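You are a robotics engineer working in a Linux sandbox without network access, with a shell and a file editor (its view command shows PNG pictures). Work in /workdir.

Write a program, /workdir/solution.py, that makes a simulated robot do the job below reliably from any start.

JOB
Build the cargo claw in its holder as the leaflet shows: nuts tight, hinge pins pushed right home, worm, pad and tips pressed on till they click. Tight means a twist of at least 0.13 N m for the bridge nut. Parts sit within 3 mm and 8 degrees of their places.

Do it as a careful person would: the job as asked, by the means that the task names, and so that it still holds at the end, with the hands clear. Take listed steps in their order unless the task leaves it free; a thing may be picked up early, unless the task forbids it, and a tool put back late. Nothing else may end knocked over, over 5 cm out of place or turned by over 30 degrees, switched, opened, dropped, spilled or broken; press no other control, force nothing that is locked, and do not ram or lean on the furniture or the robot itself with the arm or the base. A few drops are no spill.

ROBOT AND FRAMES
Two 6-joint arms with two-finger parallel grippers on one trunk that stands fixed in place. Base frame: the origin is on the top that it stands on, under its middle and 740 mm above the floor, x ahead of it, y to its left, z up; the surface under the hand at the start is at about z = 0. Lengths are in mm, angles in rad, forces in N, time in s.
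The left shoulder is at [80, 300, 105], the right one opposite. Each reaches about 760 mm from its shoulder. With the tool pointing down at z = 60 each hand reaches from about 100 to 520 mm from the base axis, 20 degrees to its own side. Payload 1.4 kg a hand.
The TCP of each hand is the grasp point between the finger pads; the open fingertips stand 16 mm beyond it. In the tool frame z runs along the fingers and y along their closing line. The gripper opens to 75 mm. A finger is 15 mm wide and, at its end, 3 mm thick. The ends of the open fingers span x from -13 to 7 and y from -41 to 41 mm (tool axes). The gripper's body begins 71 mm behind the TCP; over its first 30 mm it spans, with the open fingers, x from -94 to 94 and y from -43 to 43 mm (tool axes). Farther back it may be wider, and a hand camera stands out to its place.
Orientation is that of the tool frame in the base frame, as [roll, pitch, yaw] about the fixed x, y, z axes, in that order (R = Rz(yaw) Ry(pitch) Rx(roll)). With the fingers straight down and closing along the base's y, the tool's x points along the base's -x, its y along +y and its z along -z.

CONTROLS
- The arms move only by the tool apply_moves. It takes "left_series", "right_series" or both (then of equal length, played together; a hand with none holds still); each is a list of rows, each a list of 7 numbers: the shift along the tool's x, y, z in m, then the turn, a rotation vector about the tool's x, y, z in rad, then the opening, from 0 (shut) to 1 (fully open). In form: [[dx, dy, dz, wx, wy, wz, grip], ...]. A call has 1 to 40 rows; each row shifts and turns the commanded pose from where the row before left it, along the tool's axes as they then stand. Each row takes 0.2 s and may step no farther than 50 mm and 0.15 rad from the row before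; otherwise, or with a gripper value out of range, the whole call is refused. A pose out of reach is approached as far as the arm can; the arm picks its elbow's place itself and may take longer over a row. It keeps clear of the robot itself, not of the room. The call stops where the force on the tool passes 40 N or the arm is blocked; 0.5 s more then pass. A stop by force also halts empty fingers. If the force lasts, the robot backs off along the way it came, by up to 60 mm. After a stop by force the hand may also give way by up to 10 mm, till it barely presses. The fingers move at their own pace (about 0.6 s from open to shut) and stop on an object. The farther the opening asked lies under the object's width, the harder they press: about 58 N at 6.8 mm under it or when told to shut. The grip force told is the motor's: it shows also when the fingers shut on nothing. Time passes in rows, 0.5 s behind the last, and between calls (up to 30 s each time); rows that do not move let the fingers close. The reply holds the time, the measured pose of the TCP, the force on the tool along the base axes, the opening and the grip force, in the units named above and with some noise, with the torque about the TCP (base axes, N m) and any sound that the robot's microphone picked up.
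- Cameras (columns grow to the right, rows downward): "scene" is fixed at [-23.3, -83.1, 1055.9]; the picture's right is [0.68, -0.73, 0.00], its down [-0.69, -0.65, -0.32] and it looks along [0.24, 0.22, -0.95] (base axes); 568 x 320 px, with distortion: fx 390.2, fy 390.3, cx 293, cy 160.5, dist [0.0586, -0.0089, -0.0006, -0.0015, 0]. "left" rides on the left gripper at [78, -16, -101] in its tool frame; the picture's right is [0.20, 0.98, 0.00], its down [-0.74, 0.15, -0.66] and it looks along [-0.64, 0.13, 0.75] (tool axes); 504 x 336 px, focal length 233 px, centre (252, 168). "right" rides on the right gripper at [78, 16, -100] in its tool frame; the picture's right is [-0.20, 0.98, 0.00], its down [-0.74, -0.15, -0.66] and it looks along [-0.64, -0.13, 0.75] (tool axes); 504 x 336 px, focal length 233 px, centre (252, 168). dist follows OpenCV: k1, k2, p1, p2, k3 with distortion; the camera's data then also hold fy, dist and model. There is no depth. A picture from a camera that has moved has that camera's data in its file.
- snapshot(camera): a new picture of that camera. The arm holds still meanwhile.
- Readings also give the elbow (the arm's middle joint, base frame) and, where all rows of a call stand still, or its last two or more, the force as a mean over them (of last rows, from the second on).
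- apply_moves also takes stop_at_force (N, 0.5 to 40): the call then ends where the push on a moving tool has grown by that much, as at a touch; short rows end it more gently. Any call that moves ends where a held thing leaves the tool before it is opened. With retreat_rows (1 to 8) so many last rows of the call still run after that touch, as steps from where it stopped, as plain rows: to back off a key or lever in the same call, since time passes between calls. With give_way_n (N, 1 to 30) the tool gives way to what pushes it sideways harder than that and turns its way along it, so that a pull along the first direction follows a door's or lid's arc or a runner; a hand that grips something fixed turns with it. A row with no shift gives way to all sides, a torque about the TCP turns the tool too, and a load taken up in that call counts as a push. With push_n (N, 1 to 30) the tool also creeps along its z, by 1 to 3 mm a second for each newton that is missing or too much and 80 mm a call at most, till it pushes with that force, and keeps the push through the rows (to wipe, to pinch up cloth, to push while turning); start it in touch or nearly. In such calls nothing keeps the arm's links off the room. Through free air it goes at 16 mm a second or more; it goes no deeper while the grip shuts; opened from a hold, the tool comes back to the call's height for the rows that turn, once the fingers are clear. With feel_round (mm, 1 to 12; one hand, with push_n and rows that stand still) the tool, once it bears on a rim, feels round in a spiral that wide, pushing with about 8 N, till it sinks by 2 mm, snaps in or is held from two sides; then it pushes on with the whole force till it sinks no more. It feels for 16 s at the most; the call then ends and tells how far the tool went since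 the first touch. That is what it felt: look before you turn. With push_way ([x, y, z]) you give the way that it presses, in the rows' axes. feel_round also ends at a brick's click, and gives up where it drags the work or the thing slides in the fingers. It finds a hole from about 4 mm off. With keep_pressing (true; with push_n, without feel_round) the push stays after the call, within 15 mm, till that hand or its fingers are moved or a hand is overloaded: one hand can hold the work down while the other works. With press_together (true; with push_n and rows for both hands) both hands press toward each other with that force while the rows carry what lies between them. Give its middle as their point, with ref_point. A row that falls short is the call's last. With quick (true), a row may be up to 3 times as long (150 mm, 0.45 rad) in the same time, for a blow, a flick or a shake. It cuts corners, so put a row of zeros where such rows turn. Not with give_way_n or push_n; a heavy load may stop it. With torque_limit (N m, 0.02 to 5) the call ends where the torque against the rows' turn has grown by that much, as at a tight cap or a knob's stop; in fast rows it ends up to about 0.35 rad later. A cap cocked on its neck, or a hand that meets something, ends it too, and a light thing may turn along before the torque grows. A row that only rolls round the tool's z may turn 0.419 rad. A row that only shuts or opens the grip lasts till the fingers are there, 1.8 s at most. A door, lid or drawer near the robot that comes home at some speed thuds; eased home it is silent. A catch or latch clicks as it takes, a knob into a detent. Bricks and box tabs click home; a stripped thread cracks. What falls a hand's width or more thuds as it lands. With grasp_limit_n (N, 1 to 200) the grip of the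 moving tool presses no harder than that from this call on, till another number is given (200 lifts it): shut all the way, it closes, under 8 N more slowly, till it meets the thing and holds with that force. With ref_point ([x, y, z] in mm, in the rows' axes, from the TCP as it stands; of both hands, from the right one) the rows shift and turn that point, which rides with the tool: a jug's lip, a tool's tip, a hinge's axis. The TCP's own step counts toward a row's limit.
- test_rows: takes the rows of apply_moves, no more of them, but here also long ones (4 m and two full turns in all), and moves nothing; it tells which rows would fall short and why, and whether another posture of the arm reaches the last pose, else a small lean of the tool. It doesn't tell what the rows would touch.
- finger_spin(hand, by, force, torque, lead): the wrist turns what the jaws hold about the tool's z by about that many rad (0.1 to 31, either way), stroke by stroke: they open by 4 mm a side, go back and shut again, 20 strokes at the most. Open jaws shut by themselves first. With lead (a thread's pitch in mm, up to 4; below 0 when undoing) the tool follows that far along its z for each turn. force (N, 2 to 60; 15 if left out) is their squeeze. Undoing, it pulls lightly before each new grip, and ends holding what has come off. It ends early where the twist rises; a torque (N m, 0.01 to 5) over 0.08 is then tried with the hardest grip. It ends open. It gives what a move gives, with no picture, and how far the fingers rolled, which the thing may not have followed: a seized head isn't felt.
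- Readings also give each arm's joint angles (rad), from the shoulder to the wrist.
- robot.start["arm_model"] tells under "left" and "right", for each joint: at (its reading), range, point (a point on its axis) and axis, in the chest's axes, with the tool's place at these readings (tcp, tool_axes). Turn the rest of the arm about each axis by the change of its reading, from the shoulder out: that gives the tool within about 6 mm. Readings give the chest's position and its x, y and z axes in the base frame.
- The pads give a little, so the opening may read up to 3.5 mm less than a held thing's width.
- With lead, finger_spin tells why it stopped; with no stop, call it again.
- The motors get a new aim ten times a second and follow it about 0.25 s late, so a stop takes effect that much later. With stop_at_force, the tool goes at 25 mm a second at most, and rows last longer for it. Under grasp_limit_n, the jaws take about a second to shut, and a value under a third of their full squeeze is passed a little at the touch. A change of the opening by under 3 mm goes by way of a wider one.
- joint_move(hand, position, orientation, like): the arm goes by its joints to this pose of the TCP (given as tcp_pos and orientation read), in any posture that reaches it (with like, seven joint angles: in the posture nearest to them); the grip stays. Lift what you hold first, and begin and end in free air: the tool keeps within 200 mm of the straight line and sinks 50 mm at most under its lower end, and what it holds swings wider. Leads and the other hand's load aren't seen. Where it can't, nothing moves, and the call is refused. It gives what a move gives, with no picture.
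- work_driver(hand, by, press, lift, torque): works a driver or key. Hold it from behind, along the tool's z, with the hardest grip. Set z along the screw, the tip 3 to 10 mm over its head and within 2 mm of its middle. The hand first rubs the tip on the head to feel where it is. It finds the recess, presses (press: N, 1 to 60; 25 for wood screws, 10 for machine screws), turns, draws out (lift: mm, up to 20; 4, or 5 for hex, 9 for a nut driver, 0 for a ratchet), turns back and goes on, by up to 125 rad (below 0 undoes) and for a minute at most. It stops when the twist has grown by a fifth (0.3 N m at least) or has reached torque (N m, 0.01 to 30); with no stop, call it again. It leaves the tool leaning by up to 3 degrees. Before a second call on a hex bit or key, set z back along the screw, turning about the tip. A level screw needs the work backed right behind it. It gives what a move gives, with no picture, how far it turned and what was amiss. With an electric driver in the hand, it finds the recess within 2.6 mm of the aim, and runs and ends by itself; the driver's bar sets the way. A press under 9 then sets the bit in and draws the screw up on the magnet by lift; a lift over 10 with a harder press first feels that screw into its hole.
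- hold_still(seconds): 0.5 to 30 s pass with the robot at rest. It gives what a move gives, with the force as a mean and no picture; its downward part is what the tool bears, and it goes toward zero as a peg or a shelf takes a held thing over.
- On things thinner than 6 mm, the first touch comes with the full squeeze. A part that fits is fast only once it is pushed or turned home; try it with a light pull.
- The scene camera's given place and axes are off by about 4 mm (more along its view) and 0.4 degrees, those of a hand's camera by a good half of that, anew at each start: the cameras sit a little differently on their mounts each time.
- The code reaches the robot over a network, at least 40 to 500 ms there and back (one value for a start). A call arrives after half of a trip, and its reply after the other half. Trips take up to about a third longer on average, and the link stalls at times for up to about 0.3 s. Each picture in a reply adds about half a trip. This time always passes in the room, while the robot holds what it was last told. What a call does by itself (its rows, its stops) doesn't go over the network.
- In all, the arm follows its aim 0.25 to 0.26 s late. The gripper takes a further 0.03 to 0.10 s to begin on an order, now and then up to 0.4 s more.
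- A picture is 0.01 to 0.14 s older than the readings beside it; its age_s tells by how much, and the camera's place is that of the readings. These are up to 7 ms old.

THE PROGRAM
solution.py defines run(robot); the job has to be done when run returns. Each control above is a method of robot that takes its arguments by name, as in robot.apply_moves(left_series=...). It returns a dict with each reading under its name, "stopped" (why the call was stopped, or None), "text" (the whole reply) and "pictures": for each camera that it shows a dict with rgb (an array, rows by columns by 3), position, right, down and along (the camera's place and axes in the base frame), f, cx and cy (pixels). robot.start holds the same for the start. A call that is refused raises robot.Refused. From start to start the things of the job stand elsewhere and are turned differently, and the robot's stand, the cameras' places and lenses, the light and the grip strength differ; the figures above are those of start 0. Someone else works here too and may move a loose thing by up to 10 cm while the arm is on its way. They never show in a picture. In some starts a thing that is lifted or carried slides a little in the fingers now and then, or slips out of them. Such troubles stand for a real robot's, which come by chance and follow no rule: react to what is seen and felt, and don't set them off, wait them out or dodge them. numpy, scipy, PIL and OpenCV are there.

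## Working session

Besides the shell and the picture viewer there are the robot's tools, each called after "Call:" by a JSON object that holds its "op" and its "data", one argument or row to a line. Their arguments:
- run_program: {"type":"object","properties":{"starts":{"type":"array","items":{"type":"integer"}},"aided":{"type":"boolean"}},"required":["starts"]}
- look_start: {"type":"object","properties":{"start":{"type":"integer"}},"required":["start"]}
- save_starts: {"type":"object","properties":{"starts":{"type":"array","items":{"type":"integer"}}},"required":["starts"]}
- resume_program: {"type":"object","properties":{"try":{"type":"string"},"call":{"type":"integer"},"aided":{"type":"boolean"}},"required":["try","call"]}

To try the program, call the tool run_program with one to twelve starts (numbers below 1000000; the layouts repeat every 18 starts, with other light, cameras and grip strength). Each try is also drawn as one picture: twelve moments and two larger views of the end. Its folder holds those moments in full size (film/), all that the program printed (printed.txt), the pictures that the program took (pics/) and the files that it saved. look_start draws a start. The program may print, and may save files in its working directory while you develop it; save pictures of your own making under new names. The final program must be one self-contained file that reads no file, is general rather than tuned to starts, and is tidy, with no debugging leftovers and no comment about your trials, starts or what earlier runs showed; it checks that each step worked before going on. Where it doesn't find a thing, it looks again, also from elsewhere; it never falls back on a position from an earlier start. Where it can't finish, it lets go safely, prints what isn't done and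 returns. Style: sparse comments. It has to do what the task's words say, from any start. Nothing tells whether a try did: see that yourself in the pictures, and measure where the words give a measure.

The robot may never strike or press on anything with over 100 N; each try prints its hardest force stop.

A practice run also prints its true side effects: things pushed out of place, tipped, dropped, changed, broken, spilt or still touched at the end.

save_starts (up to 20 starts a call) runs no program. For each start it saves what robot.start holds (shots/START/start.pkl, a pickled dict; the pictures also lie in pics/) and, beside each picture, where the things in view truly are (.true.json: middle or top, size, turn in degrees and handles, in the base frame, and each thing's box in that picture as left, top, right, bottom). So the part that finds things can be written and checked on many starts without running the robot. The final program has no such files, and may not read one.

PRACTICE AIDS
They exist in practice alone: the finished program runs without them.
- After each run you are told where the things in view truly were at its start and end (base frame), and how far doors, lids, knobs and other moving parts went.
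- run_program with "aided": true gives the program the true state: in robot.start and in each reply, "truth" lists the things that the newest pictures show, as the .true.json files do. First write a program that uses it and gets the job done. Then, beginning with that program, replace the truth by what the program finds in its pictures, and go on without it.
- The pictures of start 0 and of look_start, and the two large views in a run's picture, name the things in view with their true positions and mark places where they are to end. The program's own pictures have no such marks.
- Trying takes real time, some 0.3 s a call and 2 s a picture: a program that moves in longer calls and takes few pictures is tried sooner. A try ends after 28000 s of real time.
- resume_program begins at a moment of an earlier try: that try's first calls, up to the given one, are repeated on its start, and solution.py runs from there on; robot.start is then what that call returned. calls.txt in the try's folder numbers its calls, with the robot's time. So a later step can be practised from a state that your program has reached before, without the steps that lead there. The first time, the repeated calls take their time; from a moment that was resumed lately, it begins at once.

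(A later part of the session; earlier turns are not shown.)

```bash
cd /workdir && cat src/f_world.py src/f_zfallen.py
```

```text
# ---------------------------------------------------------------- where the things are

def lying(kind, T, mm, deg, sink=0.01):
    """Covariance of a thing that rests at T and is unsure in its place and heading alone."""
    A = adjoint(frame(T[:3, :3].T))
    return A @ spread([mm, mm, sink], [0.01, 0.01, 0.01 if kind.round and abs(T[2, 2]) > 0.9 else deg]) @ A.T


class Thing:
    """A shape with an uncertain pose on the table, on another thing or in a hand."""

    def __init__(self, belief, kind, T, cov):
        self.belief, self.kind, self.block = belief, kind, belief.add(0, 0)
        self.shape, self.middle, self.radius = kind.shape, kind.middle, kind.radius
        self.seat = self.width = self.hold = self.grip = self.exit = None
        self.score, self.shown, self.suspect = 1, 0, False
        self.put(None, T, cov)

    def put(self, parent, T, cov):
        self.parent, self.origin = parent, T
        self.belief.reset(self.block, cov)

    def local(self):
        return self.origin @ twist(self.belief.x[self.block])

    def place(self):
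        """The pose, and its world twist per change of the belief."""
        W, G = self.parent.place() if self.parent else (np.eye(4), np.zeros((6, len(self.belief.x))))
        W = W @ self.local()
        G[:, self.block] = adjoint(W)
        return W, G

    def centre(self):
        return apply(self.pose(), self.middle)

    def gap(self, other):
        return norm(self.centre() - other.centre())

    def pose(self):
        if self.parent is None:
            return self.local()
        return (self.parent.tool() if isinstance(self.parent, Arm) else self.parent.pose()) @ self.local()


class View:
    """A fresh picture of a hand camera, in which things can be measured."""

    def __init__(self, arm, things, pic=None):
        self.arm, self.things, self.belief = arm, things, arm.belief
        self.pic = pic or arm.snapshot()
        FITS.clear()  #dev

    def hand(self):
        T = inv(self.arm.lens_pose())
        return [(PALM, T)] + [(JAWS[s], T @ shift(0, s * self.arm.width / 2)) for s in JAWS]

    def others(self, thing, T):
        """The hand, and the things that lie before or behind the one at T."""
        eye, items = inv(self.arm.camera()[0]), self.hand()
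        P = apply(T, thing.middle)
        for other in self.things:
            if other is not thing:
                U = eye @ other.pose()
                Q = apply(U, other.middle)
                if rad(angle(P, Q)) < 1.2 * (thing.radius / norm(P) + other.radius / norm(Q)) + 0.05:
                    items.append((other.shape, U))
        return items

    def blur(self, thing, T):
        """Covariance of what a model's flaws make of a fitted pose; depth is the least sure."""
        P = apply(T, thing.middle)
        along, scale = T[:3, :3].T @ unit(P), norm(P) / self.pic.f
        cov = spread(0.15 * scale + 0.03, np.degrees(0.2 * scale / thing.radius))
        cov[:3, :3] += np.outer(along, along) * ((0.8 if thing.kind in PARTS else 0.12) * scale * norm(P) / thing.radius) ** 2
        A = adjoint(shift(*thing.middle))
        return A @ cov @ A.T

    def haze(self, part, T):
        """Covariance for what one picture hardly tells of a small part: its distance, and its tilt toward the camera."""
        P, A, cov = apply(T, part.middle), adjoint(shift(*part.middle)), np.zeros((6, 6))
        along = np.outer(*[unit(P) @ T[:3, :3]] * 2)
        cov[:3, :3], cov[3:, 3:] = along * (norm(P) / 12) ** 2, (np.eye(3) - along) * (2.5 * norm(P) / self.pic.f / part.radius) ** 2
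        return A @ cov @ A.T

    def fit(self, thing, slack=0):
        """Fits a thing about where it is believed to be, give or take a further covariance."""
        (C, eye), (W, G) = self.arm.camera(), thing.place()
        H, T = adjoint(inv(W)) @ (G - eye), inv(C) @ W
        cov, P = H @ self.belief.P @ H.T + self.blur(thing, T) + slack, apply(T, thing.middle)
        J = (np.eye(3) - np.outer(unit(P), unit(P))) @ T[:3, :3] @ np.c_[np.eye(3), -skew(thing.middle)]
        reach = 3 * np.sqrt(np.linalg.eigvalsh(J @ cov @ J.T)[-1]) * self.pic.f / max(P[2], 30)
        step = self.pic.spacing(thing, T)
        if reach > 5:
            fit = search_fit(self.pic, thing.shape, T, cov, self.others(thing, T), min(reach, 60), step=step)
        else:
            fit = Fit(self.pic, thing.shape, T, cov, self.others(thing, T), step=step)
        fit.H, fit.change = H, untwist(inv(T) @ fit.T)
        fit.before = cov + self.haze(thing, T) * (thing.kind in PARTS)
        fit.shown, fit.tinted, _, _, fit.bare = self.likeness(thing.kind, fit.T, self.others(thing, fit.T))
        fit.alike = fit.count > 15 and (fit.tinted > 0.5 or (fit.score > 0.55 and fit.bare < 0.35))
        return fit

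    def take(self, fit):
        """Learns from a fit; the less so, the farther the linear model has had to stretch."""
        stretch = min(0.3, 2 * norm(fit.change[3:]) + norm(fit.change[:3]) / 300)
        after = inv(inv(fit.before) + fit.info)
        self.belief.absorb(fit.H, fit.before, after @ np.linalg.solve(fit.cov, fit.change), after + stretch ** 2 * (fit.before - after))
        return stretch

    def measure(self, thing, score=0.45, surprise=6.0, again=True):
        """Fits a thing and, if the fit is good, learns from it."""
        fit = self.fit(thing)
        fit.good = fit.alike and fit.score > score and fit.surprise < surprise
        if again: FITS.append((thing, fit))  #dev
        if fit.good and self.take(fit) > 0.08 and again:
            self.measure(thing, score, surprise, False)
        return fit

    def take_bearings(self, thing):
        """Measures a fixed thing. Where that is not as expected, the arm has given way."""
        fit = self.measure(thing, surprise=3.5)
        if fit.alike and not fit.good:
            self.belief.loosen(self.arm.drift, np.diag((2.5 * self.arm.DRIFT) ** 2))
            self.belief.loosen(self.arm.flex, np.diag(self.arm.FLEX ** 2))
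            self.measure(thing, 0.48, 5)

    def measure_jaws(self):
        """Learns from the sight of the jaws' blades how the camera sits on the hand."""
        blades = Shape([s for side in JAWS for s in placed(shift(0, side * self.arm.width / 2), JAWS[side].solids[:4])])
        T, H = inv(self.arm.lens_pose()), np.zeros((6, len(self.belief.x)))
        H[:, self.arm.mount] = -adjoint(inv(T))
        cov = H @ self.belief.P @ H.T + spread(0.15, 0.1)
        fit = search_fit(self.pic, blades, T, cov, [(PALM, T)], 14)
        if fit.score > 0.45 and fit.surprise < 6:
            self.belief.absorb(H, cov, untwist(inv(T) @ fit.T), fit.cov)
        return fit

    def sees(self, thing, margin=0):
        P = apply(inv(self.arm.camera()[0]) @ thing.pose(), thing.middle)
        return 40 < P[2] and norm(P) < 560 and self.pic.inside(self.pic.project(P), -margin * thing.radius * self.pic.f / P[2])

    def covered(self, things=None):
        """The pixels that the hand and the known things account for."""
        eye, mask = inv(self.arm.camera()[0]), np.zeros(self.pic.rgb.shape[:2], np.uint8)
        for shape, T in self.hand() + [(thing.shape, eye @ thing.pose()) for thing in (self.things if things is None else things)]:
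            for V, _ in shape.solids:
                P = apply(T, V)
                if P[:, 2].min() > 20:
                    cv2.fillConvexPoly(mask, cv2.convexHull(np.round(self.pic.project(P)).astype(np.int32)), 1)
        return grown(mask, 2)

    def likeness(self, kind, T, others=(), covered=None):
        """How much of a thing at T is in sight, how much of that has its tints, how much of its surroundings
        is table, the middle of its leading tints, and how much of its place is table."""
        P = apply(T, kind.shape.V)
        grid = self.pic.window(P)
        if grid.size < 18 or P[:, 2].min() < 20:
            return 0, 0, 0, None, 0
        rays, (u, v) = self.pic.rays(grid.reshape(-1, 2)), np.moveaxis(grid, -1, 0)
        depth, solid, _ = kind.shape.cast(T, rays)
        body, material = np.isfinite(depth).reshape(u.shape), kind.shape.material[solid].reshape(u.shape)
        plain = (first_hits(others, rays)[0] >= depth).reshape(u.shape) if covered is None else ~covered[v, u]
        tint, core, ring = self.pic.tints[v, u], grown(body, -1) & plain, grown(body, 3) & ~grown(body, 1) & plain
        leading = body & plain & (SHOWS[material] & kind.key).any(-1) & ~SHOWS[material, 0]
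        if not core.any() or not leading.any():
            return 0, 0, 0, None, 0
        shown = (body & plain).sum() / body.sum() * self.pic.inside(self.pic.project(P), 0).mean()
        clean, bare = (tint[ring] == 0).sum() / (ring.sum() + 1), (tint[core] == 0).mean()
        return shown, SHOWS[material, tint][core].mean(), clean, grid[leading].mean(0), bare

    def ground(self, uv, height):
        """The point at some height that a pixel shows."""
        C = self.arm.camera()[0]
        ray = C[:3, :3] @ self.pic.rays(np.asarray(uv, float))
        return C[:3, 3] + ray * (height - C[2, 3]) / min(ray[2], -0.05)

    def patches(self, kind, covered):
        """Middles of the unexplained patches that have a kind's tints and about its size."""
        mask = grown(grown(kind.key[self.pic.tints] & ~covered, -1), 1)
        _, _, boxes, middles = cv2.connectedComponentsWithStats(mask.astype(np.uint8))
        eye = self.arm.camera()[0][:3, 3]
        for (_, _, width, height, area), uv in zip(boxes[1:], middles[1:]):
            spot = self.ground(uv, 10)
            scale = norm(spot - eye) / self.pic.f / norm(self.pic.rays(uv))
            if norm(spot - eye) < min(520, 2 * eye[2]) and spot[0] > -40 and area > 15:
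                if 0.3 < np.sqrt(area) * scale / kind.radius and max(width, height) * scale / kind.radius < 3.6:
                    yield uv

    def doubt(self, W):
        """Covariance of the camera's pose, as it shows in a thing at W."""
        H = adjoint(inv(W)) @ self.arm.camera()[1]
        return H @ self.belief.P @ H.T

    def guesses(self, kind, uv, covered):
        """The best fits of a kind, in any of its ways of lying, to the patch at uv."""
        C, rough = self.arm.camera()[0], []
        for rest in kind.rests:
            middle = apply(rest, kind.middle)
            W = moved(rest, self.ground(uv, middle[2]) - middle)
            for last in (False, False, True)[kind in PARTS:]:
                shown, tinted, clean, at, _ = self.likeness(kind, inv(C) @ W, covered=covered)
                if at is not None and not last:
                    W = moved(W, self.ground(uv, middle[2]) - self.ground(at, middle[2]))
            rough.append((tinted * clean * (shown > 0.4), W))
        for rating, W in sorted(rough, key=lambda pair: -pair[0])[:3]:
            if rating > 0.3:
                probe, T = Thing(Belief(), kind, W, 0), inv(C) @ W
                cov = lying(kind, W, 3 + kind.radius / 6, 10, 1) + self.doubt(W)
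                fit = search_fit(self.pic, kind.shape, T, cov, self.others(probe, T), 5 + kind.radius / 6, step=self.pic.spacing(probe, T))
                shown, tinted, clean = self.likeness(kind, fit.T, covered=covered)[:3]
                if shown > 0.6 and fit.count > 18 and fit.score > 0.55 and fit.score * tinted * clean > (0.5 if kind in PARTS else 0.36):
                    found, middle = C @ fit.T, apply(W, kind.middle)
                    turn = rot(UP * rotvec(found[:3, :3] @ W[:3, :3].T)) @ W[:3, :3]
                    spot = self.ground(self.pic.project(apply(fit.T, kind.middle)), middle[2])
                    yield fit.score * tinted * clean, kind, frame(turn, spot - turn @ kind.middle)

    def adopt(self, kind, W):
        """Adds a thing at W if the picture bears it out."""
        thing = Thing(self.belief, kind, W, lying(kind, W, 15, 5))
        if self.measure(thing, 0.55, 4.5).good:
            self.things[:] = [old for old in self.things if old.parent or old.gap(thing) > 0.5 * min(kind.radius, old.radius)]
            self.things.append(thing)

    def discover(self, kinds, near=None):
        covered, eye = self.covered(), inv(self.arm.camera()[0])
        found = [guess for kind in kinds for uv in self.patches(kind, covered)
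                 if near is None or norm(self.ground(uv, 10) - near) < 640 for guess in self.guesses(kind, uv, covered)]
        taken = []
        for _, kind, W in sorted(found, key=lambda guess: -guess[0]):
            P = apply(eye @ W, kind.middle)
            if all(rad(angle(P, other)) > 0.8 * radius / norm(other) for other, radius in taken):
                taken.append((P, kind.radius))
                self.adopt(kind, W)

    def count_slots(self, rack):
        """A rack that was partly hidden is easily mistaken by one slot; moves it along if it then fits better."""
        origin, ratings = rack.origin, {}
        for step in (0, -SLOT_STEP, SLOT_STEP):
            rack.origin = origin @ shift(0, step)
            fit = self.fit(rack, spread([0.5, 1, 0.01], 0.1) * bool(step))
            ratings[step] = fit.score * fit.tinted * fit.alike - 0.06 * bool(step)
        log("  slots", np.round(list(ratings.values()), 2))  #dev
        rack.origin = origin @ shift(0, max(ratings, key=ratings.get))

    def discover_fingers(self, rack):
        if self.sees(rack) and sum(thing.kind is FINGER for thing in self.things) < FINGER.count:
            self.count_slots(rack)
        for slot in SLOTS:
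            poses = rack.pose() @ slot @ RACK.turns
            probes = [Thing(self.belief, FINGER, W, lying(FINGER, W, 1.5, 1.5, 0.2) + spread(0.01, 1)) for W in poses
                      if not any(old.kind is FINGER and norm(old.pose()[:3, 3] - W[:3, 3]) < 20 for old in self.things)]
            fits = [(self.fit(probe), probe) for probe in probes if self.sees(probe)]
            fit, probe = max(fits, key=lambda pair: pair[0].score * pair[0].tinted, default=(None, None))
            if fit and fit.shown > 0.6 and fit.score > 0.5 and fit.tinted > 0.7:
                self.take(fit)
                self.things.append(probe)

    def study(self, kinds):
        """Measures the known things in sight, forgets loose ones that are gone, and adds new ones of some kinds."""
        for thing in sorted(self.things, key=lambda thing: -thing.radius):
            if thing.parent is None and self.sees(thing, thing.kind not in PARTS) and (thing.kind not in PARTS or self.sure()):
                fit = self.measure(thing)
                if thing.kind in PARTS and not fit.good and fit.shown > 0.75 and fit.bare > 0.5:
                    self.things.remove(thing)
        for kind in (HOLDER, RACK):
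            if not any(thing.kind is kind for thing in self.things):
                self.discover([kind])
        for thing in list(self.things):
            if thing.kind is RACK and self.sure():
                self.discover_fingers(thing)
            if thing.kind is HOLDER and self.sure():
                self.discover(kinds, thing.centre())

    def sure(self):
        """Whether the camera's tilt is known well enough to tell small things apart by their places."""
        return np.trace(self.doubt(np.eye(4))[3:5, 3:5]) < rad(1.2) ** 2
# ---------------------------------------------------------------- parts that have fallen

class Glimpse:
    """A kept picture, and those of its pixels that may show a kind and that the hand and some things do not explain."""

    def __init__(self, view, kind, things):
        self.pic, self.kind, self.camera = view.pic, kind, view.arm.camera()[0]
        self.scene = view.hand() + [(thing.shape, inv(self.camera) @ thing.pose()) for thing in things]
        width, height = self.pic.size
        rays = self.pic.rays(np.moveaxis(np.mgrid[0:height:2, 0:width:2][::-1], 0, -1).reshape(-1, 2) + 0.5)
        hits = [first_hits(self.scene, some) for some in np.array_split(rays, 12)]
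        depth, _, _, material, _ = (np.concatenate(column) for column in zip(*hits))
        depth = np.minimum(depth, self.camera[2, 3] / np.maximum(-rays @ self.camera[2, :3], 0.05))
        self.depth, material = (np.kron(a.reshape(-1, (width + 1) // 2), np.ones((2, 2), int))[:height, :width]
                                for a in (depth, material))
        tints = SHOWS[kind.shape.material[kind.shape.material != MATERIAL["hole"]]].any(0)
        odd = [(self.pic.tints == tint) & ~grown(SHOWS[material, tint], 3) for tint in np.flatnonzero(tints[1:]) + 1]
        self.odd, self.shows = grown(grown(np.any(odd, 0), -1), 1), tints[self.pic.tints]

    def spots(self):
        """About where the odd patches of the kind's leading tints and size lie."""
        leading = self.odd & self.kind.key[self.pic.tints]
        count, labels = cv2.connectedComponents(grown(leading, 3).astype(np.uint8))
        for label in range(1, count):
            v, u = np.nonzero((labels == label) & leading)
            uv, depth = np.c_[u, v], np.percentile(self.depth[v, u], 70) - 8
            size, P = depth / self.pic.f / self.kind.radius, self.pic.rays(uv.mean(0)) * depth
            if 60 < norm(P) < 520 and len(u) > max(15, 0.06 / size ** 2) and np.ptp(uv, axis=0).max() * size < 3.2:
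                yield apply(self.camera, P)

    def focus(self, spot):
        """Settles on the patch nearest to the line of sight of a spot. Tells whether there is one."""
        eye = self.camera[:3, 3]
        aside = lambda other: norm(np.cross(spot - eye, unit(other - eye)))
        self.spot = min(self.spots(), key=aside, default=None)
        if self.spot is None or aside(self.spot) > 20 + self.kind.radius / 2:
            return False
        P, pixels = apply(inv(self.camera), self.spot), np.argwhere(self.odd)[:, ::-1]
        self.pixels = pixels[norm(pixels - self.pic.project(P), axis=1) < (1.3 * self.kind.radius + 3) * self.pic.f / P[2]]
        v, u = distance_transform_edt(~grown(self.shows, 1), return_distances=False, return_indices=True)
        self.ways_in = np.stack([u - np.arange(u.shape[1]), v - np.arange(len(v))[:, None]], -1)
        return len(self.pixels) > 10

    def misfit(self, X, material):
        """How badly each of many sets of points covers the patch, in mm, and the shift that would help."""
        P = apply(inv(self.camera), X).astype(np.float32)
        uv, scale = self.pic.project(P).astype(np.float32), P[:, :1, 2:] / self.pic.f
        u, v = np.moveaxis(np.clip(uv + 0.5, 0, self.pic.size - 1).astype(int), -1, 0)
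        strays = self.ways_in[v, u] * scale * (self.pic.inside(uv) & (P[..., 2] < self.depth[v, u] + 6))[..., None]
        pixels = self.pixels[::len(self.pixels) // 50 + 1]
        unlike = np.float32(1e5) * ~SHOWS[material, self.pic.tints[pixels[:, 1:], pixels[:, :1]]]
        nearest = ((uv * uv).sum(-1)[:, None] - np.float32(2 * pixels) @ np.swapaxes(uv, 1, 2) + unlike).argmin(-1)
        bare = (pixels - np.take_along_axis(uv, nearest[..., None], 1)) * scale
        steps = np.stack([(some / np.maximum(norm(some, axis=2, keepdims=True) / 10, 1)).mean(1) for some in (strays, bare)])
        return sum(np.minimum(norm(some, axis=2), 10).mean(1) for some in (strays, bare)), steps.sum(0) @ self.camera[:3, :2].T

    def overlap(self, W):
        """The share of the patch and of the kind at W that agree."""
        T, (u, v) = inv(self.camera) @ W, self.pixels.T
        depth, solid, _ = self.kind.shape.cast(T, self.pic.rays(self.pixels))
        agreed = (np.isfinite(depth) & SHOWS[self.kind.shape.material[solid], self.pic.tints[v, u]]).sum()
        grid = self.pic.window(apply(T, self.kind.shape.V), 1e5).reshape(-1, 2)
        (depth, solid, _), (u, v) = self.kind.shape.cast(T, self.pic.rays(grid)), grid.T
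        wrong = ((depth < self.depth[v, u] + 6) & ~SHOWS[self.kind.shape.material[solid], self.pic.tints[v, u]]).sum()
        return agreed / (len(self.pixels) + wrong)


def meeting(glimpses):
    """The point nearest to the lines of sight of the patches of some glimpses."""
    weights = [1.03 * np.eye(3) - np.outer(*[unit(one.spot - one.camera[:3, 3])] * 2) for one in glimpses]
    return np.linalg.solve(sum(weights), sum(W @ one.spot for W, one in zip(weights, glimpses)))


def rough_poses(kind, glimpses, count=16):
    """The poses, in any attitude, that best cover the patches of some glimpses."""
    ups = []
    for tilt, way in itertools.product(range(0, 91 if kind is BUSH else 181, 30), range(0, 360, 30)):
        R = (turn_y(tilt) @ turn_z(way))[:3, :3]
        if all(((R @ kind.turns[:, :3, :3])[:, 2] @ other[2]).max() < 0.99 for other in ups):
            ups.append(R)
    R = np.array([spin(2, rad(heading)) @ up for up in ups for heading in range(0, 360, 20)
                  if heading < kind.period or abs(up[2, 2]) < 0.99])
    skins = [(surface([solid], kind.radius / 4), MATERIAL[solid[1]]) for solid in kind.shape.solids if solid[1] != "hole"]
    points, material = np.vstack([X for X, _ in skins]), np.concatenate([[m] * len(X) for X, m in skins])
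    W = frame(R, meeting(glimpses) - R @ points.mean(0))
    for keep in (2000, 2000, 600, 300, 100, 100, 100, count):
        costs, shifts = zip(*(one.misfit(apply(W, points), material) for one in glimpses))
        W = moved(W, 1.5 * np.mean(shifts, 0))[np.argsort(sum(costs))[:keep]]
    return W


def fine_pose(kind, glimpses, W):
    """Fits a pose to the edges in one glimpse after another. Returns a rating of it, and the pose."""
    cov = kind.about_middle(4, 12)
    for reach in (7, 3):
        scores = []
        for one in glimpses:
            T = inv(one.camera) @ W
            fit = search_fit(one.pic, kind.shape, T, cov, one.scene, reach, step=one.pic.spacing(kind, T))
            if fit.count > 15 and fit.score > 0.3:
                W, cov = one.camera @ fit.T, fit.cov + kind.about_middle(0.8, 2.5)
            scores.append(fit.score if fit.count > 15 else 0.4)
    sunk = max(-3 - apply(W, kind.shape.V)[:, 2].min(), 0)
    log("    fallen %.2f %.2f" % (np.mean(scores), np.mean([one.overlap(W) for one in glimpses])), apply(W, kind.middle), W[:3, 2], W[:3, 0], "sunk %.1f" % sunk)  #dev
    return 0.7 * np.mean(scores) + 0.3 * np.mean([one.overlap(W) for one in glimpses]) - 0.02 * sunk, W


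def fallen_pose(kind, glimpses):
    """The best rating of a pose in some glimpses, and that pose. The likeliest one is also tried end for end."""
    rated = [fine_pose(kind, glimpses, W) for W in rough_poses(kind, glimpses)]
    best = lambda: max(rated, key=lambda pair: pair[0])
    flips = [shift(*kind.middle) @ turn @ shift(*-kind.middle) for turn in (turn_x(180), turn_y(180), turn_z(180))]
    rated += [fine_pose(kind, glimpses, best()[1] @ flip) for flip in flips if kind is not BUSH]
    return best()
```

```bash
cd /workdir && cat src/d_arm.py && cat src/e_parts.py
```

```text
# ---------------------------------------------------------------- the arms

class Setback(Exception):
    """A step went wrong in a way that a fresh look and another try may mend."""


class Belief:
    """Mean and covariance of all the small unknowns: the arms' errors and the poses of things."""

    def __init__(self):
        self.x, self.P = np.zeros(0), np.zeros((0, 0))

    def add(self, mean, sd):
        first = len(self.x)
        self.x = np.r_[self.x, np.ones(6) * mean]
        self.P = np.pad(self.P, (0, 6))
        self.P[first:, first:] = np.diag((np.ones(6) * sd) ** 2)
        return slice(first, first + 6)

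    def reset(self, block, cov):
        self.x[block] = self.P[block] = self.P[:, block] = 0
        self.P[block, block] = cov

    def fade(self, block, keep, sd):
        self.x[block] *= keep
        self.P[block] *= keep
        self.P[:, block] *= keep
        self.P[block, block] += np.diag(sd ** 2) * (1 - keep ** 2)

    def loosen(self, block, cov):
        self.P[block, block] += cov

    def tie(self, block, H):
        """Adds H @ x to a block."""
        F = np.eye(len(self.x))
        F[block] += H
        self.x, self.P = F @ self.x, F @ self.P @ F.T

    def learn(self, h, change, sd):
        """Takes in one reading, which puts h @ x higher by change."""
        gain = self.P @ h / (h @ self.P @ h + sd ** 2)
        self.x += gain * change
        self.P -= np.outer(gain, h @ self.P)

    def absorb(self, H, before, change, after):
        """Takes in that H @ x has moved by change and its covariance has shrunk from before to after."""
        K = np.linalg.solve(before, H @ self.P).T
        self.x += K @ change
        self.P -= K @ (before - after) @ K.T
        self.P = (self.P + self.P.T) / 2


class Linkage:
    """An arm's kinematics. Its angles are heading, shoulder, elbow, wrist pitch, wrist tilt and roll."""

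    def __init__(self, model, chest):
        real = [i for i, (low, high) in enumerate(model["range"]) if high > low]
        at, span, P, A = (np.array(model[k], float)[real] for k in ("at", "range", "point", "axis"))
        P += chest
        tool = frame(Rotation.from_matrix(np.array(model["tool_axes"]).T).as_matrix(), np.add(model["tcp"], chest))
        wrist = P[5] + unit(A[5]) * ((P[4] - P[5]) @ unit(A[5]))
        ahead = np.cross(A[1], UP)
        self.base = P[0] * [1, 1, 0]
        plane = (np.array([P[1], P[2], P[3], wrist]) - self.base) @ np.array([ahead, UP]).T
        self.shoulder, self.lengths = plane[0], norm(np.diff(plane, axis=0), axis=1)
        self.wrist = apply(inv(tool), wrist)
        now = self.solve(tool)
        signs = np.sign((self.chain(now)[2] * A).sum(1))
        self.limits = np.sort(now[:, None] + signs[:, None] * (span - at[:, None]))
        self.limits[2, 0] = 0.12

    def points(self, q):
        """Shoulder, elbow, wrist pitch joint and wrist, for one set of angles or many."""
        pitch = np.cumsum(q[..., 1:4], axis=-1)
        steps = np.stack([np.sin(pitch), np.cos(pitch)], -1) * self.lengths[:, None]
        r, z = np.moveaxis(self.shoulder + np.cumsum(np.insert(steps, 0, 0, axis=-2), axis=-2), -1, 0)
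        return self.base + np.stack([r * np.cos(q[..., :1]), r * np.sin(q[..., :1]), z], -1)

    def pose(self, q):
        R = spin(2, q[..., 0]) @ spin(1, q[..., 1:4].sum(-1)) @ spin(0, q[..., 4]) @ spin(2, q[..., 5])
        return frame(R, self.points(q)[..., 3, :] - R @ self.wrist)

    def chain(self, q):
        """The tool's pose, and a point and the axis of each joint."""
        T, P, M = self.pose(q), self.points(q), spin(2, q[0]) @ spin(1, q[1:4].sum())
        return T, np.vstack([self.base, P, P[3]]), np.array([UP, M[:, 1], M[:, 1], M[:, 1], M[:, 0], T[:3, 2]])

    def solve(self, T):
        """Angles for one or many tool poses; nan where the arm is too short."""
        R = T[..., :3, :3]
        W = T[..., :3, 3] + R @ self.wrist - self.base
        heading = np.arctan2(W[..., 1], W[..., 0])
        c, s = np.cos(heading)[..., None], np.sin(heading)[..., None]
        ahead, side = c * R[..., 0, :] + s * R[..., 1, :], c * R[..., 1, :] - s * R[..., 0, :]
        pitch = np.arctan2(ahead[..., 2], R[..., 2, 2]) % (2 * np.pi)
        r = np.hypot(W[..., 0], W[..., 1]) - self.shoulder[0] - self.lengths[2] * np.sin(pitch)
        z = W[..., 2] - self.shoulder[1] - self.lengths[2] * np.cos(pitch)
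        a, b = self.lengths[:2]
        bend = (r * r + z * z - a * a - b * b) / (2 * a * b)
        elbow = np.arccos(np.where(abs(bend) < 1, bend, np.nan))
        shoulder = np.arctan2(r, z) - np.arctan2(b * np.sin(elbow), a + b * np.cos(elbow))
        return np.stack([heading, shoulder, elbow, pitch - shoulder - elbow, -np.arcsin(np.clip(side[..., 2], -1, 1)),
                         np.arctan2(side[..., 0], side[..., 1])], -1)

    def room(self, q):
        """How far the angles keep from the joints' ends."""
        return np.nan_to_num(np.minimum(q - self.limits[:, 0], self.limits[:, 1] - q).min(-1), nan=-1)

    @staticmethod
    def load(q):
        """Rough torques of the arm's own weight, in N m."""
        upper, fore, hand = np.moveaxis(np.sin(np.cumsum(q[..., 1:4], axis=-1)), -1, 0)
        wrist = hand * (1.0 + 0.5 * np.cos(q[..., 4]))
        tilt = 0.5 * np.sin(q[..., 4]) * np.cos(q[..., 1:4].sum(-1))
        return np.stack([0 * tilt, 8.6 * upper + 5.2 * fore + wrist, 5.2 * fore + wrist, wrist, tilt, 0 * tilt], -1)


def camera_pose(data):
    axes = np.array([data["right"], data["down"], data["along"]]).T
    return frame(Rotation.from_matrix(axes).as_matrix(), data["position"])


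def leeway(way, across, along, tilt, roll):
    """Weights that make one unit of each of these errors of a pose, given in mm and degrees."""
    weight, A = np.zeros((6, 6)), np.outer(way, way)
    weight[:3, :3], weight[3:, 3:] = (np.eye(3) - A) / across + A / along, np.degrees((np.eye(3) - A) / tilt + A / roll)
    return weight


class Arm:
    """One arm: where it truly is, and how to move it in spite of its soft, sticky joints."""

    DRIFT = np.array([1.5, 1.5, 2, 3, 3, 3]) / 1000
    FLEX = np.array([1, 1.35, 2, 6, 14, 10]) / 1000
    FRICTION = np.array([[5.5, 4.5, 18, 13, 11, 10], [4.7, 8.5, 10, 13, 10, 9]]) / 1000
    FRICTION_PER_LOAD = np.array([[0, 2.3, 0, 0, 0, 0], [0, 1.2, 0, 0, 0, 0]]) / 1000
    SCATTER = np.array([1.5, 2.4, 2.6, 1.9, 1.6, 2]) / 1000
    JITTER = 0.0007
    HOME = shift(338, 0, 115) @ turn_y(180)
    STIFFNESS = np.array([80, 80, 80, 10, 10, 10])
    WIDEST = 75.0

    def __init__(self, robot, name, belief):
        self.robot, self.name, self.belief = robot, name, belief
        self.link = Linkage(robot.start["arm_model"][name], np.array(robot.start["chest position"], float))
        self.offset = belief.add(np.array([0, 0, 10, 14, 0, 0]) / 1000, np.array([25, 12, 15, 30, 32, 30]) / 1000)
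        self.play = belief.add(np.array([-3, -1, -0.5, -1.5, -2, -3]) / 1000, np.array([1, 0.7, 0.7, 1.5, 1.5, 2]) / 1000)
        self.sag = belief.add(np.array([0, 0.3, 0, 6, 14, 0]) / 1000, np.array([0, 0.7, 0.9, 2, 4, 0]) / 1000)
        self.drift, self.flex, self.strain = belief.add(0, self.DRIFT), belief.add(0, self.FLEX / 2), np.zeros(6)
        self.jitter = belief.add(0, self.JITTER)
        self.stand = belief.add(0, np.array([1, 1, 1.5, 0.004, 0.005, 0.001]))
        self.mount = belief.add(0, np.array([1.8, 1.8, 3, 0.005, 0.005, 0.005]))
        self.way, self.q, self.held = np.zeros(6), self.link.solve(moved(self.HOME, self.link.base)), None
        # The readings are zeroed at the home pose: there the joints' errors leave the TCP in place.
        T, G = self.place()
        G[:, self.stand] = G[:, self.drift] = G[:, self.jitter] = 0
        belief.tie(self.stand, np.vstack([skew(T[:3, 3]) @ G[3:] - G[:3], 0 * G[3:]]))
        self.q, self.trim = None, np.zeros((2, 6))
        self.read(robot.start)
        self.aim, self.opening, self.clicked, self.refuge = self.q.copy(), self.width, False, None
        self.lens, self.camera_sums = None, 0.01 * np.eye(6, 8)

    def read(self, reply):
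        get = lambda key: np.array(reply[f"{self.name}_{key}"], float)
        self.note(frame(Rotation.from_euler("xyz", get("orientation")).as_matrix(), get("tcp_pos")))
        self.width, self.force, self.moment = float(get("grip_width")), get("contact_force"), get("moment")
        self.squeeze, self.clock = float(get("finger_force")), reply["clock"]
        strain = self.jacobian(self.tool()[:3, 3]).T @ np.r_[self.force / 1000, self.moment] * np.clip(norm(self.force) / 1.5 - 1.6, 0, 1)
        self.belief.fade(self.flex, np.exp(-norm(strain - self.strain)), self.FLEX / 2)
        self.strain = strain

    def note(self, T):
        q = self.link.solve(T)
        if self.q is not None:
            self.way = np.clip(self.way + (q - self.q) * (abs(q - self.q) > 0.002) / 0.004, -1, 1)
            self.belief.fade(self.drift, np.exp(-norm(q - self.q) / 0.5), self.DRIFT)
            self.belief.fade(self.jitter, np.exp(-norm(q - self.q) / 0.001), np.full(6, self.JITTER))
        self.q = q

    def bend(self, q):
        """How far the links stand from the readings q when the tool touches nothing."""
        x = self.belief.x
        return x[self.offset] + x[self.drift] + x[self.jitter] + x[self.play] * self.way + x[self.sag] * self.link.load(q)

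    def true_angles(self):
        return self.q + self.bend(self.q) + (self.FLEX + self.belief.x[self.flex]) * self.strain

    def footing(self):
        return shift(*self.link.base) @ twist(self.belief.x[self.stand]) @ shift(*-self.link.base)

    def tool(self, q=None):
        return self.footing() @ self.link.pose(self.true_angles() if q is None else q + self.bend(q))

    def joints_for(self, T):
        """The readings at which the tool truly has the pose, or the poses, T."""
        q = self.link.solve(inv(self.footing()) @ T)
        return q - self.bend(q)

    def lens_pose(self):
        return self.lens @ twist(self.belief.x[self.mount])

    def place(self):
        """The tool's pose, and its world twist per change of the belief."""
        T, P, A = self.link.chain(self.true_angles())
        J, G = np.vstack([np.cross(P, A).T, A.T]), np.zeros((6, len(self.belief.x)))
        G[:, self.offset] = G[:, self.drift] = G[:, self.jitter] = J
        G[:, self.play], G[:, self.sag] = J * self.way, J * self.link.load(self.q)
        G[:, self.flex] = J * self.strain
        G[:, self.stand] = adjoint(shift(*self.link.base))
        return self.footing() @ T, G

    def camera(self):
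        T, G = self.place()
        C = T @ self.lens_pose()
        G[:, self.mount] = adjoint(C)
        return C, G

    def jacobian(self, point):
        """Shift of a point that rides with the tool, and turn of the tool, per turn of each joint."""
        _, P, A = self.link.chain(self.true_angles())
        return np.vstack([np.cross(A, apply(inv(self.footing()), point) - P).T, A.T])

    def hear(self, reply):
        for sound in re.findall("snap|click|pop", " ".join(re.findall("heard:.*", reply.get("text", "")))):
            self.clicked = sound != "pop"
        if notes(reply.get("text", "")): log("    NOTE", self.name, notes(reply["text"]))  #dev
        return reply

    def snapshot(self):
        data = self.hear(self.robot.snapshot(camera=self.name))["pictures"][self.name]
        T = self.link.pose(self.q)
        if self.lens is None:
            self.lens = inv(T) @ camera_pose(data)
        # The camera's given pose has steady errors in tool and base axes; the rest is creep since the last reading.
        off = untwist(inv(T) @ camera_pose(data) @ inv(self.lens)).reshape(2, 3).T
        A = np.c_[np.eye(3), T[:3, :3].T]
        gain = A @ inv(self.camera_sums[:, :6])
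        creep = (off - gain @ self.camera_sums[:, 6:]).T
        if (norm(creep, axis=1) > np.sqrt(1 + np.trace(gain @ A.T)) * np.array([0.9, 0.004])).any():
            log("    crept", creep.ravel() * [1, 1, 1, 1000, 1000, 1000])  #dev
            self.note(T @ twist(creep.ravel()))
        else:
            self.camera_sums += A.T @ np.c_[A, off]
        return Picture(data)

    def play_rows(self, rows, **options):
        reply = self.hear(self.robot.apply_moves(**{self.name + "_series": rows}, **options))
        self.read(reply)
        return not reply["stopped"] and "out of reach" not in reply["text"]

    def sync(self, q):
        """Sets the commanded pose outright; rows only step from it, and a stop of either arm changes it."""
        self.aim, T = self.within_limits(q), self.link.pose(self.within_limits(q))
        try:
            self.read(self.hear(self.robot.joint_move(hand=self.name, position=T[:3, 3].tolist(),
                                                      orientation=Rotation.from_matrix(T[:3, :3]).as_euler("xyz").tolist())))
        except self.robot.Refused:
            log("    SYNC refused")  #dev
            pass

    def rows(self, aims, opening):
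        poses = self.link.pose(np.array([self.aim, *aims]))
        steps = [untwist(inv(a) @ b) for a, b in zip(poses, poses[1:])]
        return [[*(s[:3] / 1000).tolist(), *s[3:].tolist(), float(np.clip(opening / self.WIDEST, 0, 1))] for s in steps]

    def spaced(self, aims):
        """The aims, with more between them where a row would be too long."""
        out = []
        for a, b in zip([self.aim, *aims], aims):
            step = untwist(inv(self.link.pose(a)) @ self.link.pose(b))
            n = int(max(norm(step[:3]) / 44, norm(step[3:]) / 0.147)) + 1
            out += [a + (b - a) * k / n for k in range(1, n + 1)]
        return out

    def send(self, aims, opening=None, **options):
        """Plays commanded angles as rows. Tells whether all of them ran."""
        self.opening = self.opening if opening is None else opening
        aims = self.spaced(aims)
        for first in range(0, len(aims), 40):
            part = aims[first:first + 40]
            if not self.play_rows(self.rows(part, self.opening), **options):
                self.sync(self.q)
                return False
            self.aim = part[-1]
        return True

    def admits(self, T):
        """Whether the robot's own guard lets the tool come down to T, with some room for the aim's lead."""
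        q = self.within_limits(self.joints_for(moved(T, 8 * unit((self.link.base - T[:3, 3]) * [1, 1, 0]))))
        above = np.r_[q[0], -0.2, 1.1, 1.6, q[4:]]
        rows = self.rows([*np.linspace(self.aim, above, 7)[1:], *np.linspace(above, q, 7)[1:]], self.opening)
        short = re.search(r"fall short: row ([\d, ]+)", self.robot.test_rows(**{self.name + "_series": rows})["text"])
        return not short or str(len(rows)) not in re.findall(r"\d+", short[1])

    def lead(self, change, q):
        """How far the aim must run ahead, against friction, for the joints to move by change at the angles q."""
        back, forth = (self.FRICTION[k] + self.trim[k] + self.FRICTION_PER_LOAD[k] * self.link.load(q) for k in (0, 1))
< truncated lines 298-340 >
...) @ force / 1000 + A @ UP * torque) * (1 / self.STIFFNESS + self.FLEX)

    def push(self, force, point, rows=3):
        """Presses with a force at a point that rides with the tool and bears on something."""
        q = self.joints_for(self.tool())
        change = self.strain_for(q, force, point)
        aim = self.within_limits(q + change + self.lead(change / 10, q))
        return self.send([self.aim + (aim - self.aim) * k / rows for k in range(1, rows + 1)] + [aim])

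    def rock(self, force, sides, point):
        """Presses at a point that is held from all sides, while a sideways force goes round twice."""
        q, turn = self.joints_for(self.tool()), np.linspace(0, 4 * np.pi, 17)
        swell = np.minimum(np.minimum(turn, turn[::-1]) / 1.5, 1)
        strains = [self.strain_for(q, force + side, point) for side in (swell * [np.cos(turn), np.sin(turn)]).T @ sides]
        aims = self.within_limits(q + strains + self.lead(np.diff(strains, axis=0, prepend=0), q))
        return self.send([(self.aim + aims[0]) / 2, *aims, aims[-1]])

    def sweep(self, poses, force, point, **options):
        """Goes through true tool poses, one a row, while pressing with a force."""
        Q = self.joints_for(poses)
        aims = Q + self.lead(np.diff(np.vstack([self.q, Q]), axis=0), Q) + [self.strain_for(q, force, point) for q in Q]
        return self.send([*self.within_limits(aims), self.within_limits(aims[-1])], **options)

    def relax(self):
        """Takes the load off the tool."""
        q = self.joints_for(self.tool())
        aim = self.within_limits(q + 0.5 * self.lead(q - self.q, q))
        return self.send([(self.aim + aim) / 2, aim])

    def error(self, goal, point):
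        """The shift of a point that rides with the tool, and the turn, that lead to a tool pose."""
        T = self.tool()
        return np.r_[apply(goal, point) - apply(T, point), rotvec(goal[:3, :3] @ T[:3, :3].T)]

    def choose(self, goal, point, weight):
        """The turns toward a tool pose of those joints that will get there most exactly."""
        error, J = weight @ self.error(goal, point), weight @ self.jacobian(apply(self.tool(), point))
        scatter, best = (J * J).sum(0) * self.SCATTER ** 2, (np.inf, None)
        for chosen in itertools.product((0, 1), repeat=6):
            part = J * chosen
            change = np.linalg.solve(part.T @ part + 25 * np.eye(6), part.T @ error)
            cost = norm(error - J @ change) ** 2 + 0.8 * scatter @ chosen
            if any(chosen) and cost < best[0] and self.link.room(self.q + change) > 0.005:
                best = cost, change
        if best[1] is None:
            raise Setback("the arm cannot get there")
        return best[1]

    def creep(self, change, preload=0):
        """Turns some joints slowly. The others are held, against as much of a preload as their friction bears."""
        start = self.joints_for(self.tool())
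        held = np.clip(preload, 0.6 * self.lead(-np.ones(6), start), 0.6 * self.lead(np.ones(6), start))
        lead, n = np.where(change == 0, held, self.lead(np.sign(change), start)), 2 + int(abs(change).max() / 0.02)
        aims = [start + 0.7 * lead] + [start + lead + change * min(k / n, 1) for k in range(1, n + 2)]
        if not self.send(list(self.within_limits(np.array(aims)))):
            raise Setback("the arm cannot get there")
        return self.q - start

    def nudge(self, goal, point, weight):
        """One correction toward a tool pose; what it falls short by tells of the joints' friction."""
        change, free = self.choose(goal, point, weight), norm(self.force) < 3
        went = self.creep(change)
        if free and norm(self.force) < 3:
            self.trim[(change > 0) * 1, range(6)] += 0.4 * np.clip((change - went) * np.sign(change), -0.005, 0.005)
            self.trim = np.clip(0.98 * self.trim, -0.003, 0.006)
        log("      nudge", (change * 1000).round(1), (went * 1000).round(1))  #dev
        if free and norm(self.force) < 3 and abs(change - went)[:3].max() > 0.013:
            log("    DESYNC")  #dev
            self.sync(self.q)

    def settle(self, goal, point, weight, tries=3):
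        for _ in range(tries):
            if norm(weight @ self.error(goal, point)) > 1:
                self.nudge(goal, point, weight)

    def advance(self, way, point, mm):
        """Moves a point that rides with the tool a short way, by few joints. Returns how far it went."""
        T = self.tool()
        change = self.choose(moved(T, 3 * way), point, leeway(way, 0.5, 0.5, 1.5, 1.5))
        change *= mm / max(way @ self.jacobian(apply(T, point))[:3] @ change, 1.5)
        went = self.creep(change, self.strain_for(self.q, 3 * way, point))
        log("      advance", (change * 1000).round(1), (went * 1000).round(1))  #dev
        return way @ (apply(self.tool(), point) - apply(T, point))
# ---------------------------------------------------------------- what the things look like

STUD, HINGE, PIN_HEAD = 26.92, (46.02, 0, 63.6), 24
CLEVISES = [turn_z(45 + 90 * k) for k in range(4)]
SLOT_STEP = 58
SLOTS = [shift(0, SLOT_STEP * (k - 1.5), 10) for k in range(4)]


def holder_solids():
    solids = [(box(-80, 80, -80, 80, 0, 10, 8.6), "plate"), (box(-51.55, 51.55, -51.55, 51.55, 10, 14.65, 4), "grey"),
              (box(-10.66, 10.66, -13.76, -10.91, 14.65, 34.65), "grey"),
              (box(-10.66, 10.66, 31.39, 33.17, 14.65, 34.65), "grey")]
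    for s in (-1, 1):
        solids += [(rod(5.12, 14.65, 77, s * STUD), "post"),
                   (lathe((2.64, 77), (2.64, 96.65), (1.64, 98.65), x=s * STUD), "bright"),
                   (box(s * 10.66, s * 13.68, -13.76, 33.17, 14.65, 34.65), "grey")]
    cheek = [(32.97, 14.65), (58.77, 14.65), (58.77, 70.8), (55.92, 73.65), (35.82, 73.65), (32.97, 70.8)]
    for k, clevis in enumerate(CLEVISES):
        solids += placed(turn_z(90 * k), [(box(52.75, 61.31, -15.24, 15.24, 10, 19.3), "black")])
        solids += placed(clevis, [
            (slab(cheek, 6.19, 12.85), "grey"), (slab(cheek, -12.85, -6.19), "grey"),
            (box(32.97, 58.77, -6.19, 6.19, 14.65, 51.6), "grey"), (box(56.9, 58.77, -6.19, 6.19, 51.6, 57.5), "grey"),
            (box(32.97, 35.7, -6.19, 6.19, 51.6, 57.5), "grey"),
            (slab(circle(5.08, HINGE[0], HINGE[2]), -12.9, -12), "brass"),
            (slab(circle(2.26, HINGE[0], HINGE[2]), -12.95, -12), "hole")])
    return solids


def servo_solids():
    body = [(box(-9.8, 9.8, -10.1, 30.3, z0, z1), m)
            for z0, z1, m in ((0, 9.25, "black"), (9.25, 26.15, "purple"), (26.15, 37.2, "black"))]
    flanges = [(box(-8.7, 8.7, y0, y1, 26.45, 29), "black") for y0, y1 in ((-17.35, -10.1), (30.3, 37.55))]
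    return body + flanges + [(lathe((2.7, 37.2), (2.7, 43), (1.7, 44)), "brass")]


def bridge_solids():
    solids = [(rod(11.5, 0, 11.65), "blue"), (lathe((3.5, 11.65), (3.5, 17), (2.5, 18)), "steel"),
              (box(-STUD, STUD, -3.35, 3.35, 0, 11.2), "blue")]
    for x in (-STUD, STUD):
        solids += [(rod(6.35, 0, 11.45, x), "blue"), (rod(2.4, 10, 11.5, x), "hole")]
    return solids


def pin_solids():
    rims = [(4.2 + 1.5 * np.sin(a), 1.5 * np.sin(a) + 0.02, 1.5 - 1.5 * np.cos(a)) for a in rad(np.linspace(0, 90, 5))]
    head = loft(*[(rect(-half, half, -half, half, r), z) for half, r, inset in rims for z in (inset - PIN_HEAD, -inset)])
    return placed(turn_y(90), [(head, "orange"), (lathe((2.1, 0), (2.1, 22), (1.1, 23.2)), "steel")])


def finger_solids():
    outlines = ([(-32.6, 8), (-9.6, 8), (-9.6, 24.9), (-30.6, 24.9)], [(-9.6, 0), (9.6, 0), (9.6, 24.9), (-9.6, 24.9)],
                [(-9.6, 24.9), (9.6, 24.9), (29.6, 58.3), (15.6, 58.3)],
                [(15.6, 58.3), (29.6, 58.3), (11.3, 91), (-2, 91), (-2, 88)])
    return [(slab(outline, -6.1, 6.1), "white") for outline in outlines] + [(box(0.8, 9, -4, 4, 91, 101), "white")]


def rack_solids():
    cheeks = [(box(-13.7, 13.7, side * 6.5, side * 12.2, 0, 14.75), "wood") for side in (-1, 1)]
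    return [(box(-40, 40, -115, 115, 0, 10, 4), "wood")] + [s for slot in SLOTS for s in placed(slot, cheeks)]


WORM_SOLIDS = [(lathe((9.6, 0), (11.7, 4.2), (11.7, 17.8), (9.75, 21.4)), "cream"),
               (lathe((3.35, 21.4), (3.35, 30.5), (2.3, 32)), "steel")]
BUSH_SOLIDS = [(rod(7.65, 0, 10), "brass"), (rod(4.1, -0.05, 10.05), "hole")]
NUT_SOLIDS = [(rod(4.5, 0, 4.5), "mirror"), (rod(8.45, 4.5, 13.9), "mirror"), (rod(8.45, 13.9, 14), "bright"),
              (rod(2.46, -0.05, 14.05), "hole")]
PAD_SOLIDS = [(lathe((10.8, 0), (11.05, 12.7), (8, 16)), "black")]
TIP_SOLIDS = [(loft((square(7.35), 0), (square(7.55), 16.3), (square(6.1), 20)), "red")]


def jaw_solids(side):
    """One jaw, with its pad at y = 0."""
    layers = [(rect(back, front, side * inner, side * outer), z) for z, back, front, inner, outer in (
        (14, -3.74, 5.95, -0.24, 2.62), (8, -11.36, 5.41, 0.06, 4.05), (0, -19.78, 5.47, 0.46, 5.46),
        (-11.92, -30.6, 5.57, 1.06, 7.45), (-49.72, -62, 5.86, 2.95, 23), (-70, -94, 5.9, 3, 23))]
    return [(loft(a, b), "jaw") for a, b in zip(layers, layers[1:])]


JAWS = {side: Shape(jaw_solids(side)) for side in (-1, 1)}
PALM = Shape([(box(-90, 14, -43, 43, -100, -56), "jaw")])
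HAND_BODY = surface([
    (box(-94, 6, -43, 43, -84, -70), "jaw"), (rod(33, -205, -78, -44), "jaw"),
    (box(70, 102, -33, 33, -125, -93), "jaw"), (box(-16, 80, -22, 22, -138, -116), "jaw")], 10)
JAW_POINTS = {side: np.vstack([surface(JAWS[side].solids, 4.5), box(-3, 5.9, 0, 2.6 * side, 15.9, 16)]) for side in JAWS}
PINCH = np.array([0.5, 0, 10])
TABLE = 0.6


def hand_points(width):
    return np.vstack([HAND_BODY] + [JAW_POINTS[s] + [0, s * width / 2, 0] for s in JAWS])


def pointing(heading, lean):
    """A tool that points down with its jaws' slopes toward heading, and leans that way."""
    return turn_z(heading) @ turn_y(180 - lean)


def grips(width, points, headings=(0,), cost=0.0):
    """Tool poses in a part's frame, each with the part's width there and a cost."""
    return [(shift(*point) @ pointing(heading, lean) @ shift(*-PINCH), width,
             cost + 0.2 * k + ((lean - 10) / 35) ** 2 + (max(lean - 28, 0) / 12) ** 2)
            for k, point in enumerate(points) for heading in headings for lean in range(-45, 51, 5)]


def side_grips(width, points, headings=(0,), slant=0):
    """Grips from the side and from below, for a part that has fallen over; shallow, to clear the table."""
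    depth = lambda lean: shift(*-PINCH) @ shift(z=-2 - 3 * abs(np.sin(rad(2 * lean))))
    return [(shift(*point) @ turn_y(slant) @ pointing(heading, lean) @ depth(lean), width, 8 + 0.5 * k)
            for k, point in enumerate(points) for heading in headings for lean in range(45, 316, 10)]


def folds(n, turn=turn_z):
    return [turn(360 * k / n) for k in range(n)]


def resting(T, points):
    """A pose moved up or down until the lowest of some points is on the table."""
    return moved(T, UP * (TABLE - apply(T, points)[:, 2].min()))


class Kind:
    """A sort of thing: its shape and leading tints, the turns that leave it the same, and its grips."""

    def __init__(self, name, solids, key, turns, holds=(), count=1, headings=range(0, 360, 20), side=turn_y(90)):
        self.name, self.shape, self.key, self.count = name, Shape(solids), tint_set(key), count
        self.turns, self.round = np.array(turns), len(turns) > 4
        self.middle = (self.shape.V.min(0) + self.shape.V.max(0)) / 2
        self.radius = norm(self.shape.V - self.middle, axis=1).max()
        self.upright, self.side = (resting(np.eye(4), self.shape.V) if holds else np.eye(4)), resting(side, self.shape.V)
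        self.period = 360 / len([turn for turn in turns if turn[2, 2] > 0.99])
        self.rests = [turn_z(heading) @ self.upright for heading in headings if heading < self.period]
        if holds:
            self.grips, self.widths, self.costs = (np.array(column) for column in zip(*filter(self.fits, holds)))
            self.points = surface(solids, 4)

    def fits(self, hold):
        """Whether the hand touches the part with its pads alone, there and on its way in."""
        T, width, _ = hold
        places = (T, width + 2), (T, width + 8), (T @ shift(z=-7), width + 4), (T @ shift(z=-14), width + 4)
        return all(self.shape.distances(apply(U, hand_points(gap)), 1.0).min() > 0 for U, gap in places)

    def stands(self, T):
        return (T @ self.turns)[:, 2, 2].max() > 0.985

    def stood(self, T):
        """The pose on the table into which a part settles that is nearly upright at T."""
        T = T @ self.turns[(T @ self.turns)[:, 2, 2].argmax()]
        level = turn_z(yaw_of(T)) @ self.upright
        return moved(level, (apply(T, self.middle) - apply(level, self.middle)) * [1, 1, 0])

    def about_middle(self, mm, deg):
        """Covariance of a pose that is unsure in every way that shows."""
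        A = adjoint(shift(*self.middle))
        return A @ spread(mm, [deg, deg, 0.01 if self.round else deg]) @ A.T


HOLDER = Kind("holder", holder_solids(), "dark", folds(1), headings=range(-40, 41, 10))
RACK = Kind("rack", rack_solids(), "wood brass", folds(2), headings=range(0, 180, 10))
SERVO = Kind("servo", servo_solids(), "dark purple", folds(1),
             grips(20, [(0, y, 34) for y in (10, 15, 5, 0, 20)], (90, 270)) + grips(40.6, [(0, 10.1, 38.8)], (0, 180), 2.5)
             + side_grips(40.6, [(0, 10.1, 13), (0, 10.1, 7), (-4, 10.1, 37), (4, 10.1, 37)], (0, 180))
             + side_grips(20, [(0, 22, 28), (0, -2, 28), (0, 10, 8)], (90, 270)))
WORM = Kind("worm", WORM_SOLIDS, "light", folds(24), grips(23.4, [(0, 0, 13), (0, 0, 17)]) + side_grips(23.4, [(0, 0, 13)]))
BUSH = Kind("bush", BUSH_SOLIDS, "brass", folds(24), grips(15.6, [(0, 0, 9.5)]) + side_grips(15.6, [(0, 0, 7)]))
BRIDGE = Kind("bridge", bridge_solids(), "blue", folds(2),
              grips(23.2, [(0, 0, 9.8)]) + grips(66.7, [(0, 0, 9.8)], (90,), 5)
              + side_grips(23.2, [(0, 0, 7)]) + side_grips(66.7, [(0, 0, 7)], (90,)), side=turn_x(90))
NUT = Kind("nut", NUT_SOLIDS, "light", folds(24), grips(17, [(0, 0, 12)]) + side_grips(17, [(0, 0, 10)]), 2)
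PAD = Kind("pad", PAD_SOLIDS, "dark", folds(24), grips(22, [(0, 0, 10)]) + side_grips(22, [(0, 0, 9)]))
FINGER = Kind("finger", finger_solids(), "light", folds(1),
              grips(12, [(11, 0, 42), (17, 0, 51), (21, 0, 60), (15, 0, 71), (9, 0, 82)], (0, 180))
              + side_grips(12.2, [(16.5, 0, 69), (12.5, 0, 76)], (90, 270), -30)
              + side_grips(14, [(9.5, 0, 39), (14, 0, 45.5)], (90, 270), 34), 4, headings=(), side=turn_x(90))
PIN = Kind("pin", pin_solids(), "orange brass", folds(4, turn_x),
           grips(11.8, [(x, 0, 3.8) for x in (-14, -18, -21)], (0, 180)) + grips(11.8, [(-2.5, 0, 3.8)], (0, 180), 3)
           + grips(47.4, [(-0.4, 0, 3)], (90, 270), 6), 4)
TIP = Kind("tip", TIP_SOLIDS, "red", folds(4), grips(15, [(0, 0, 11)]) + side_grips(15, [(0, 0, 11)]), 4)
PARTS = [SERVO, WORM, BUSH, BRIDGE, NUT, PAD, FINGER, PIN, TIP]
```

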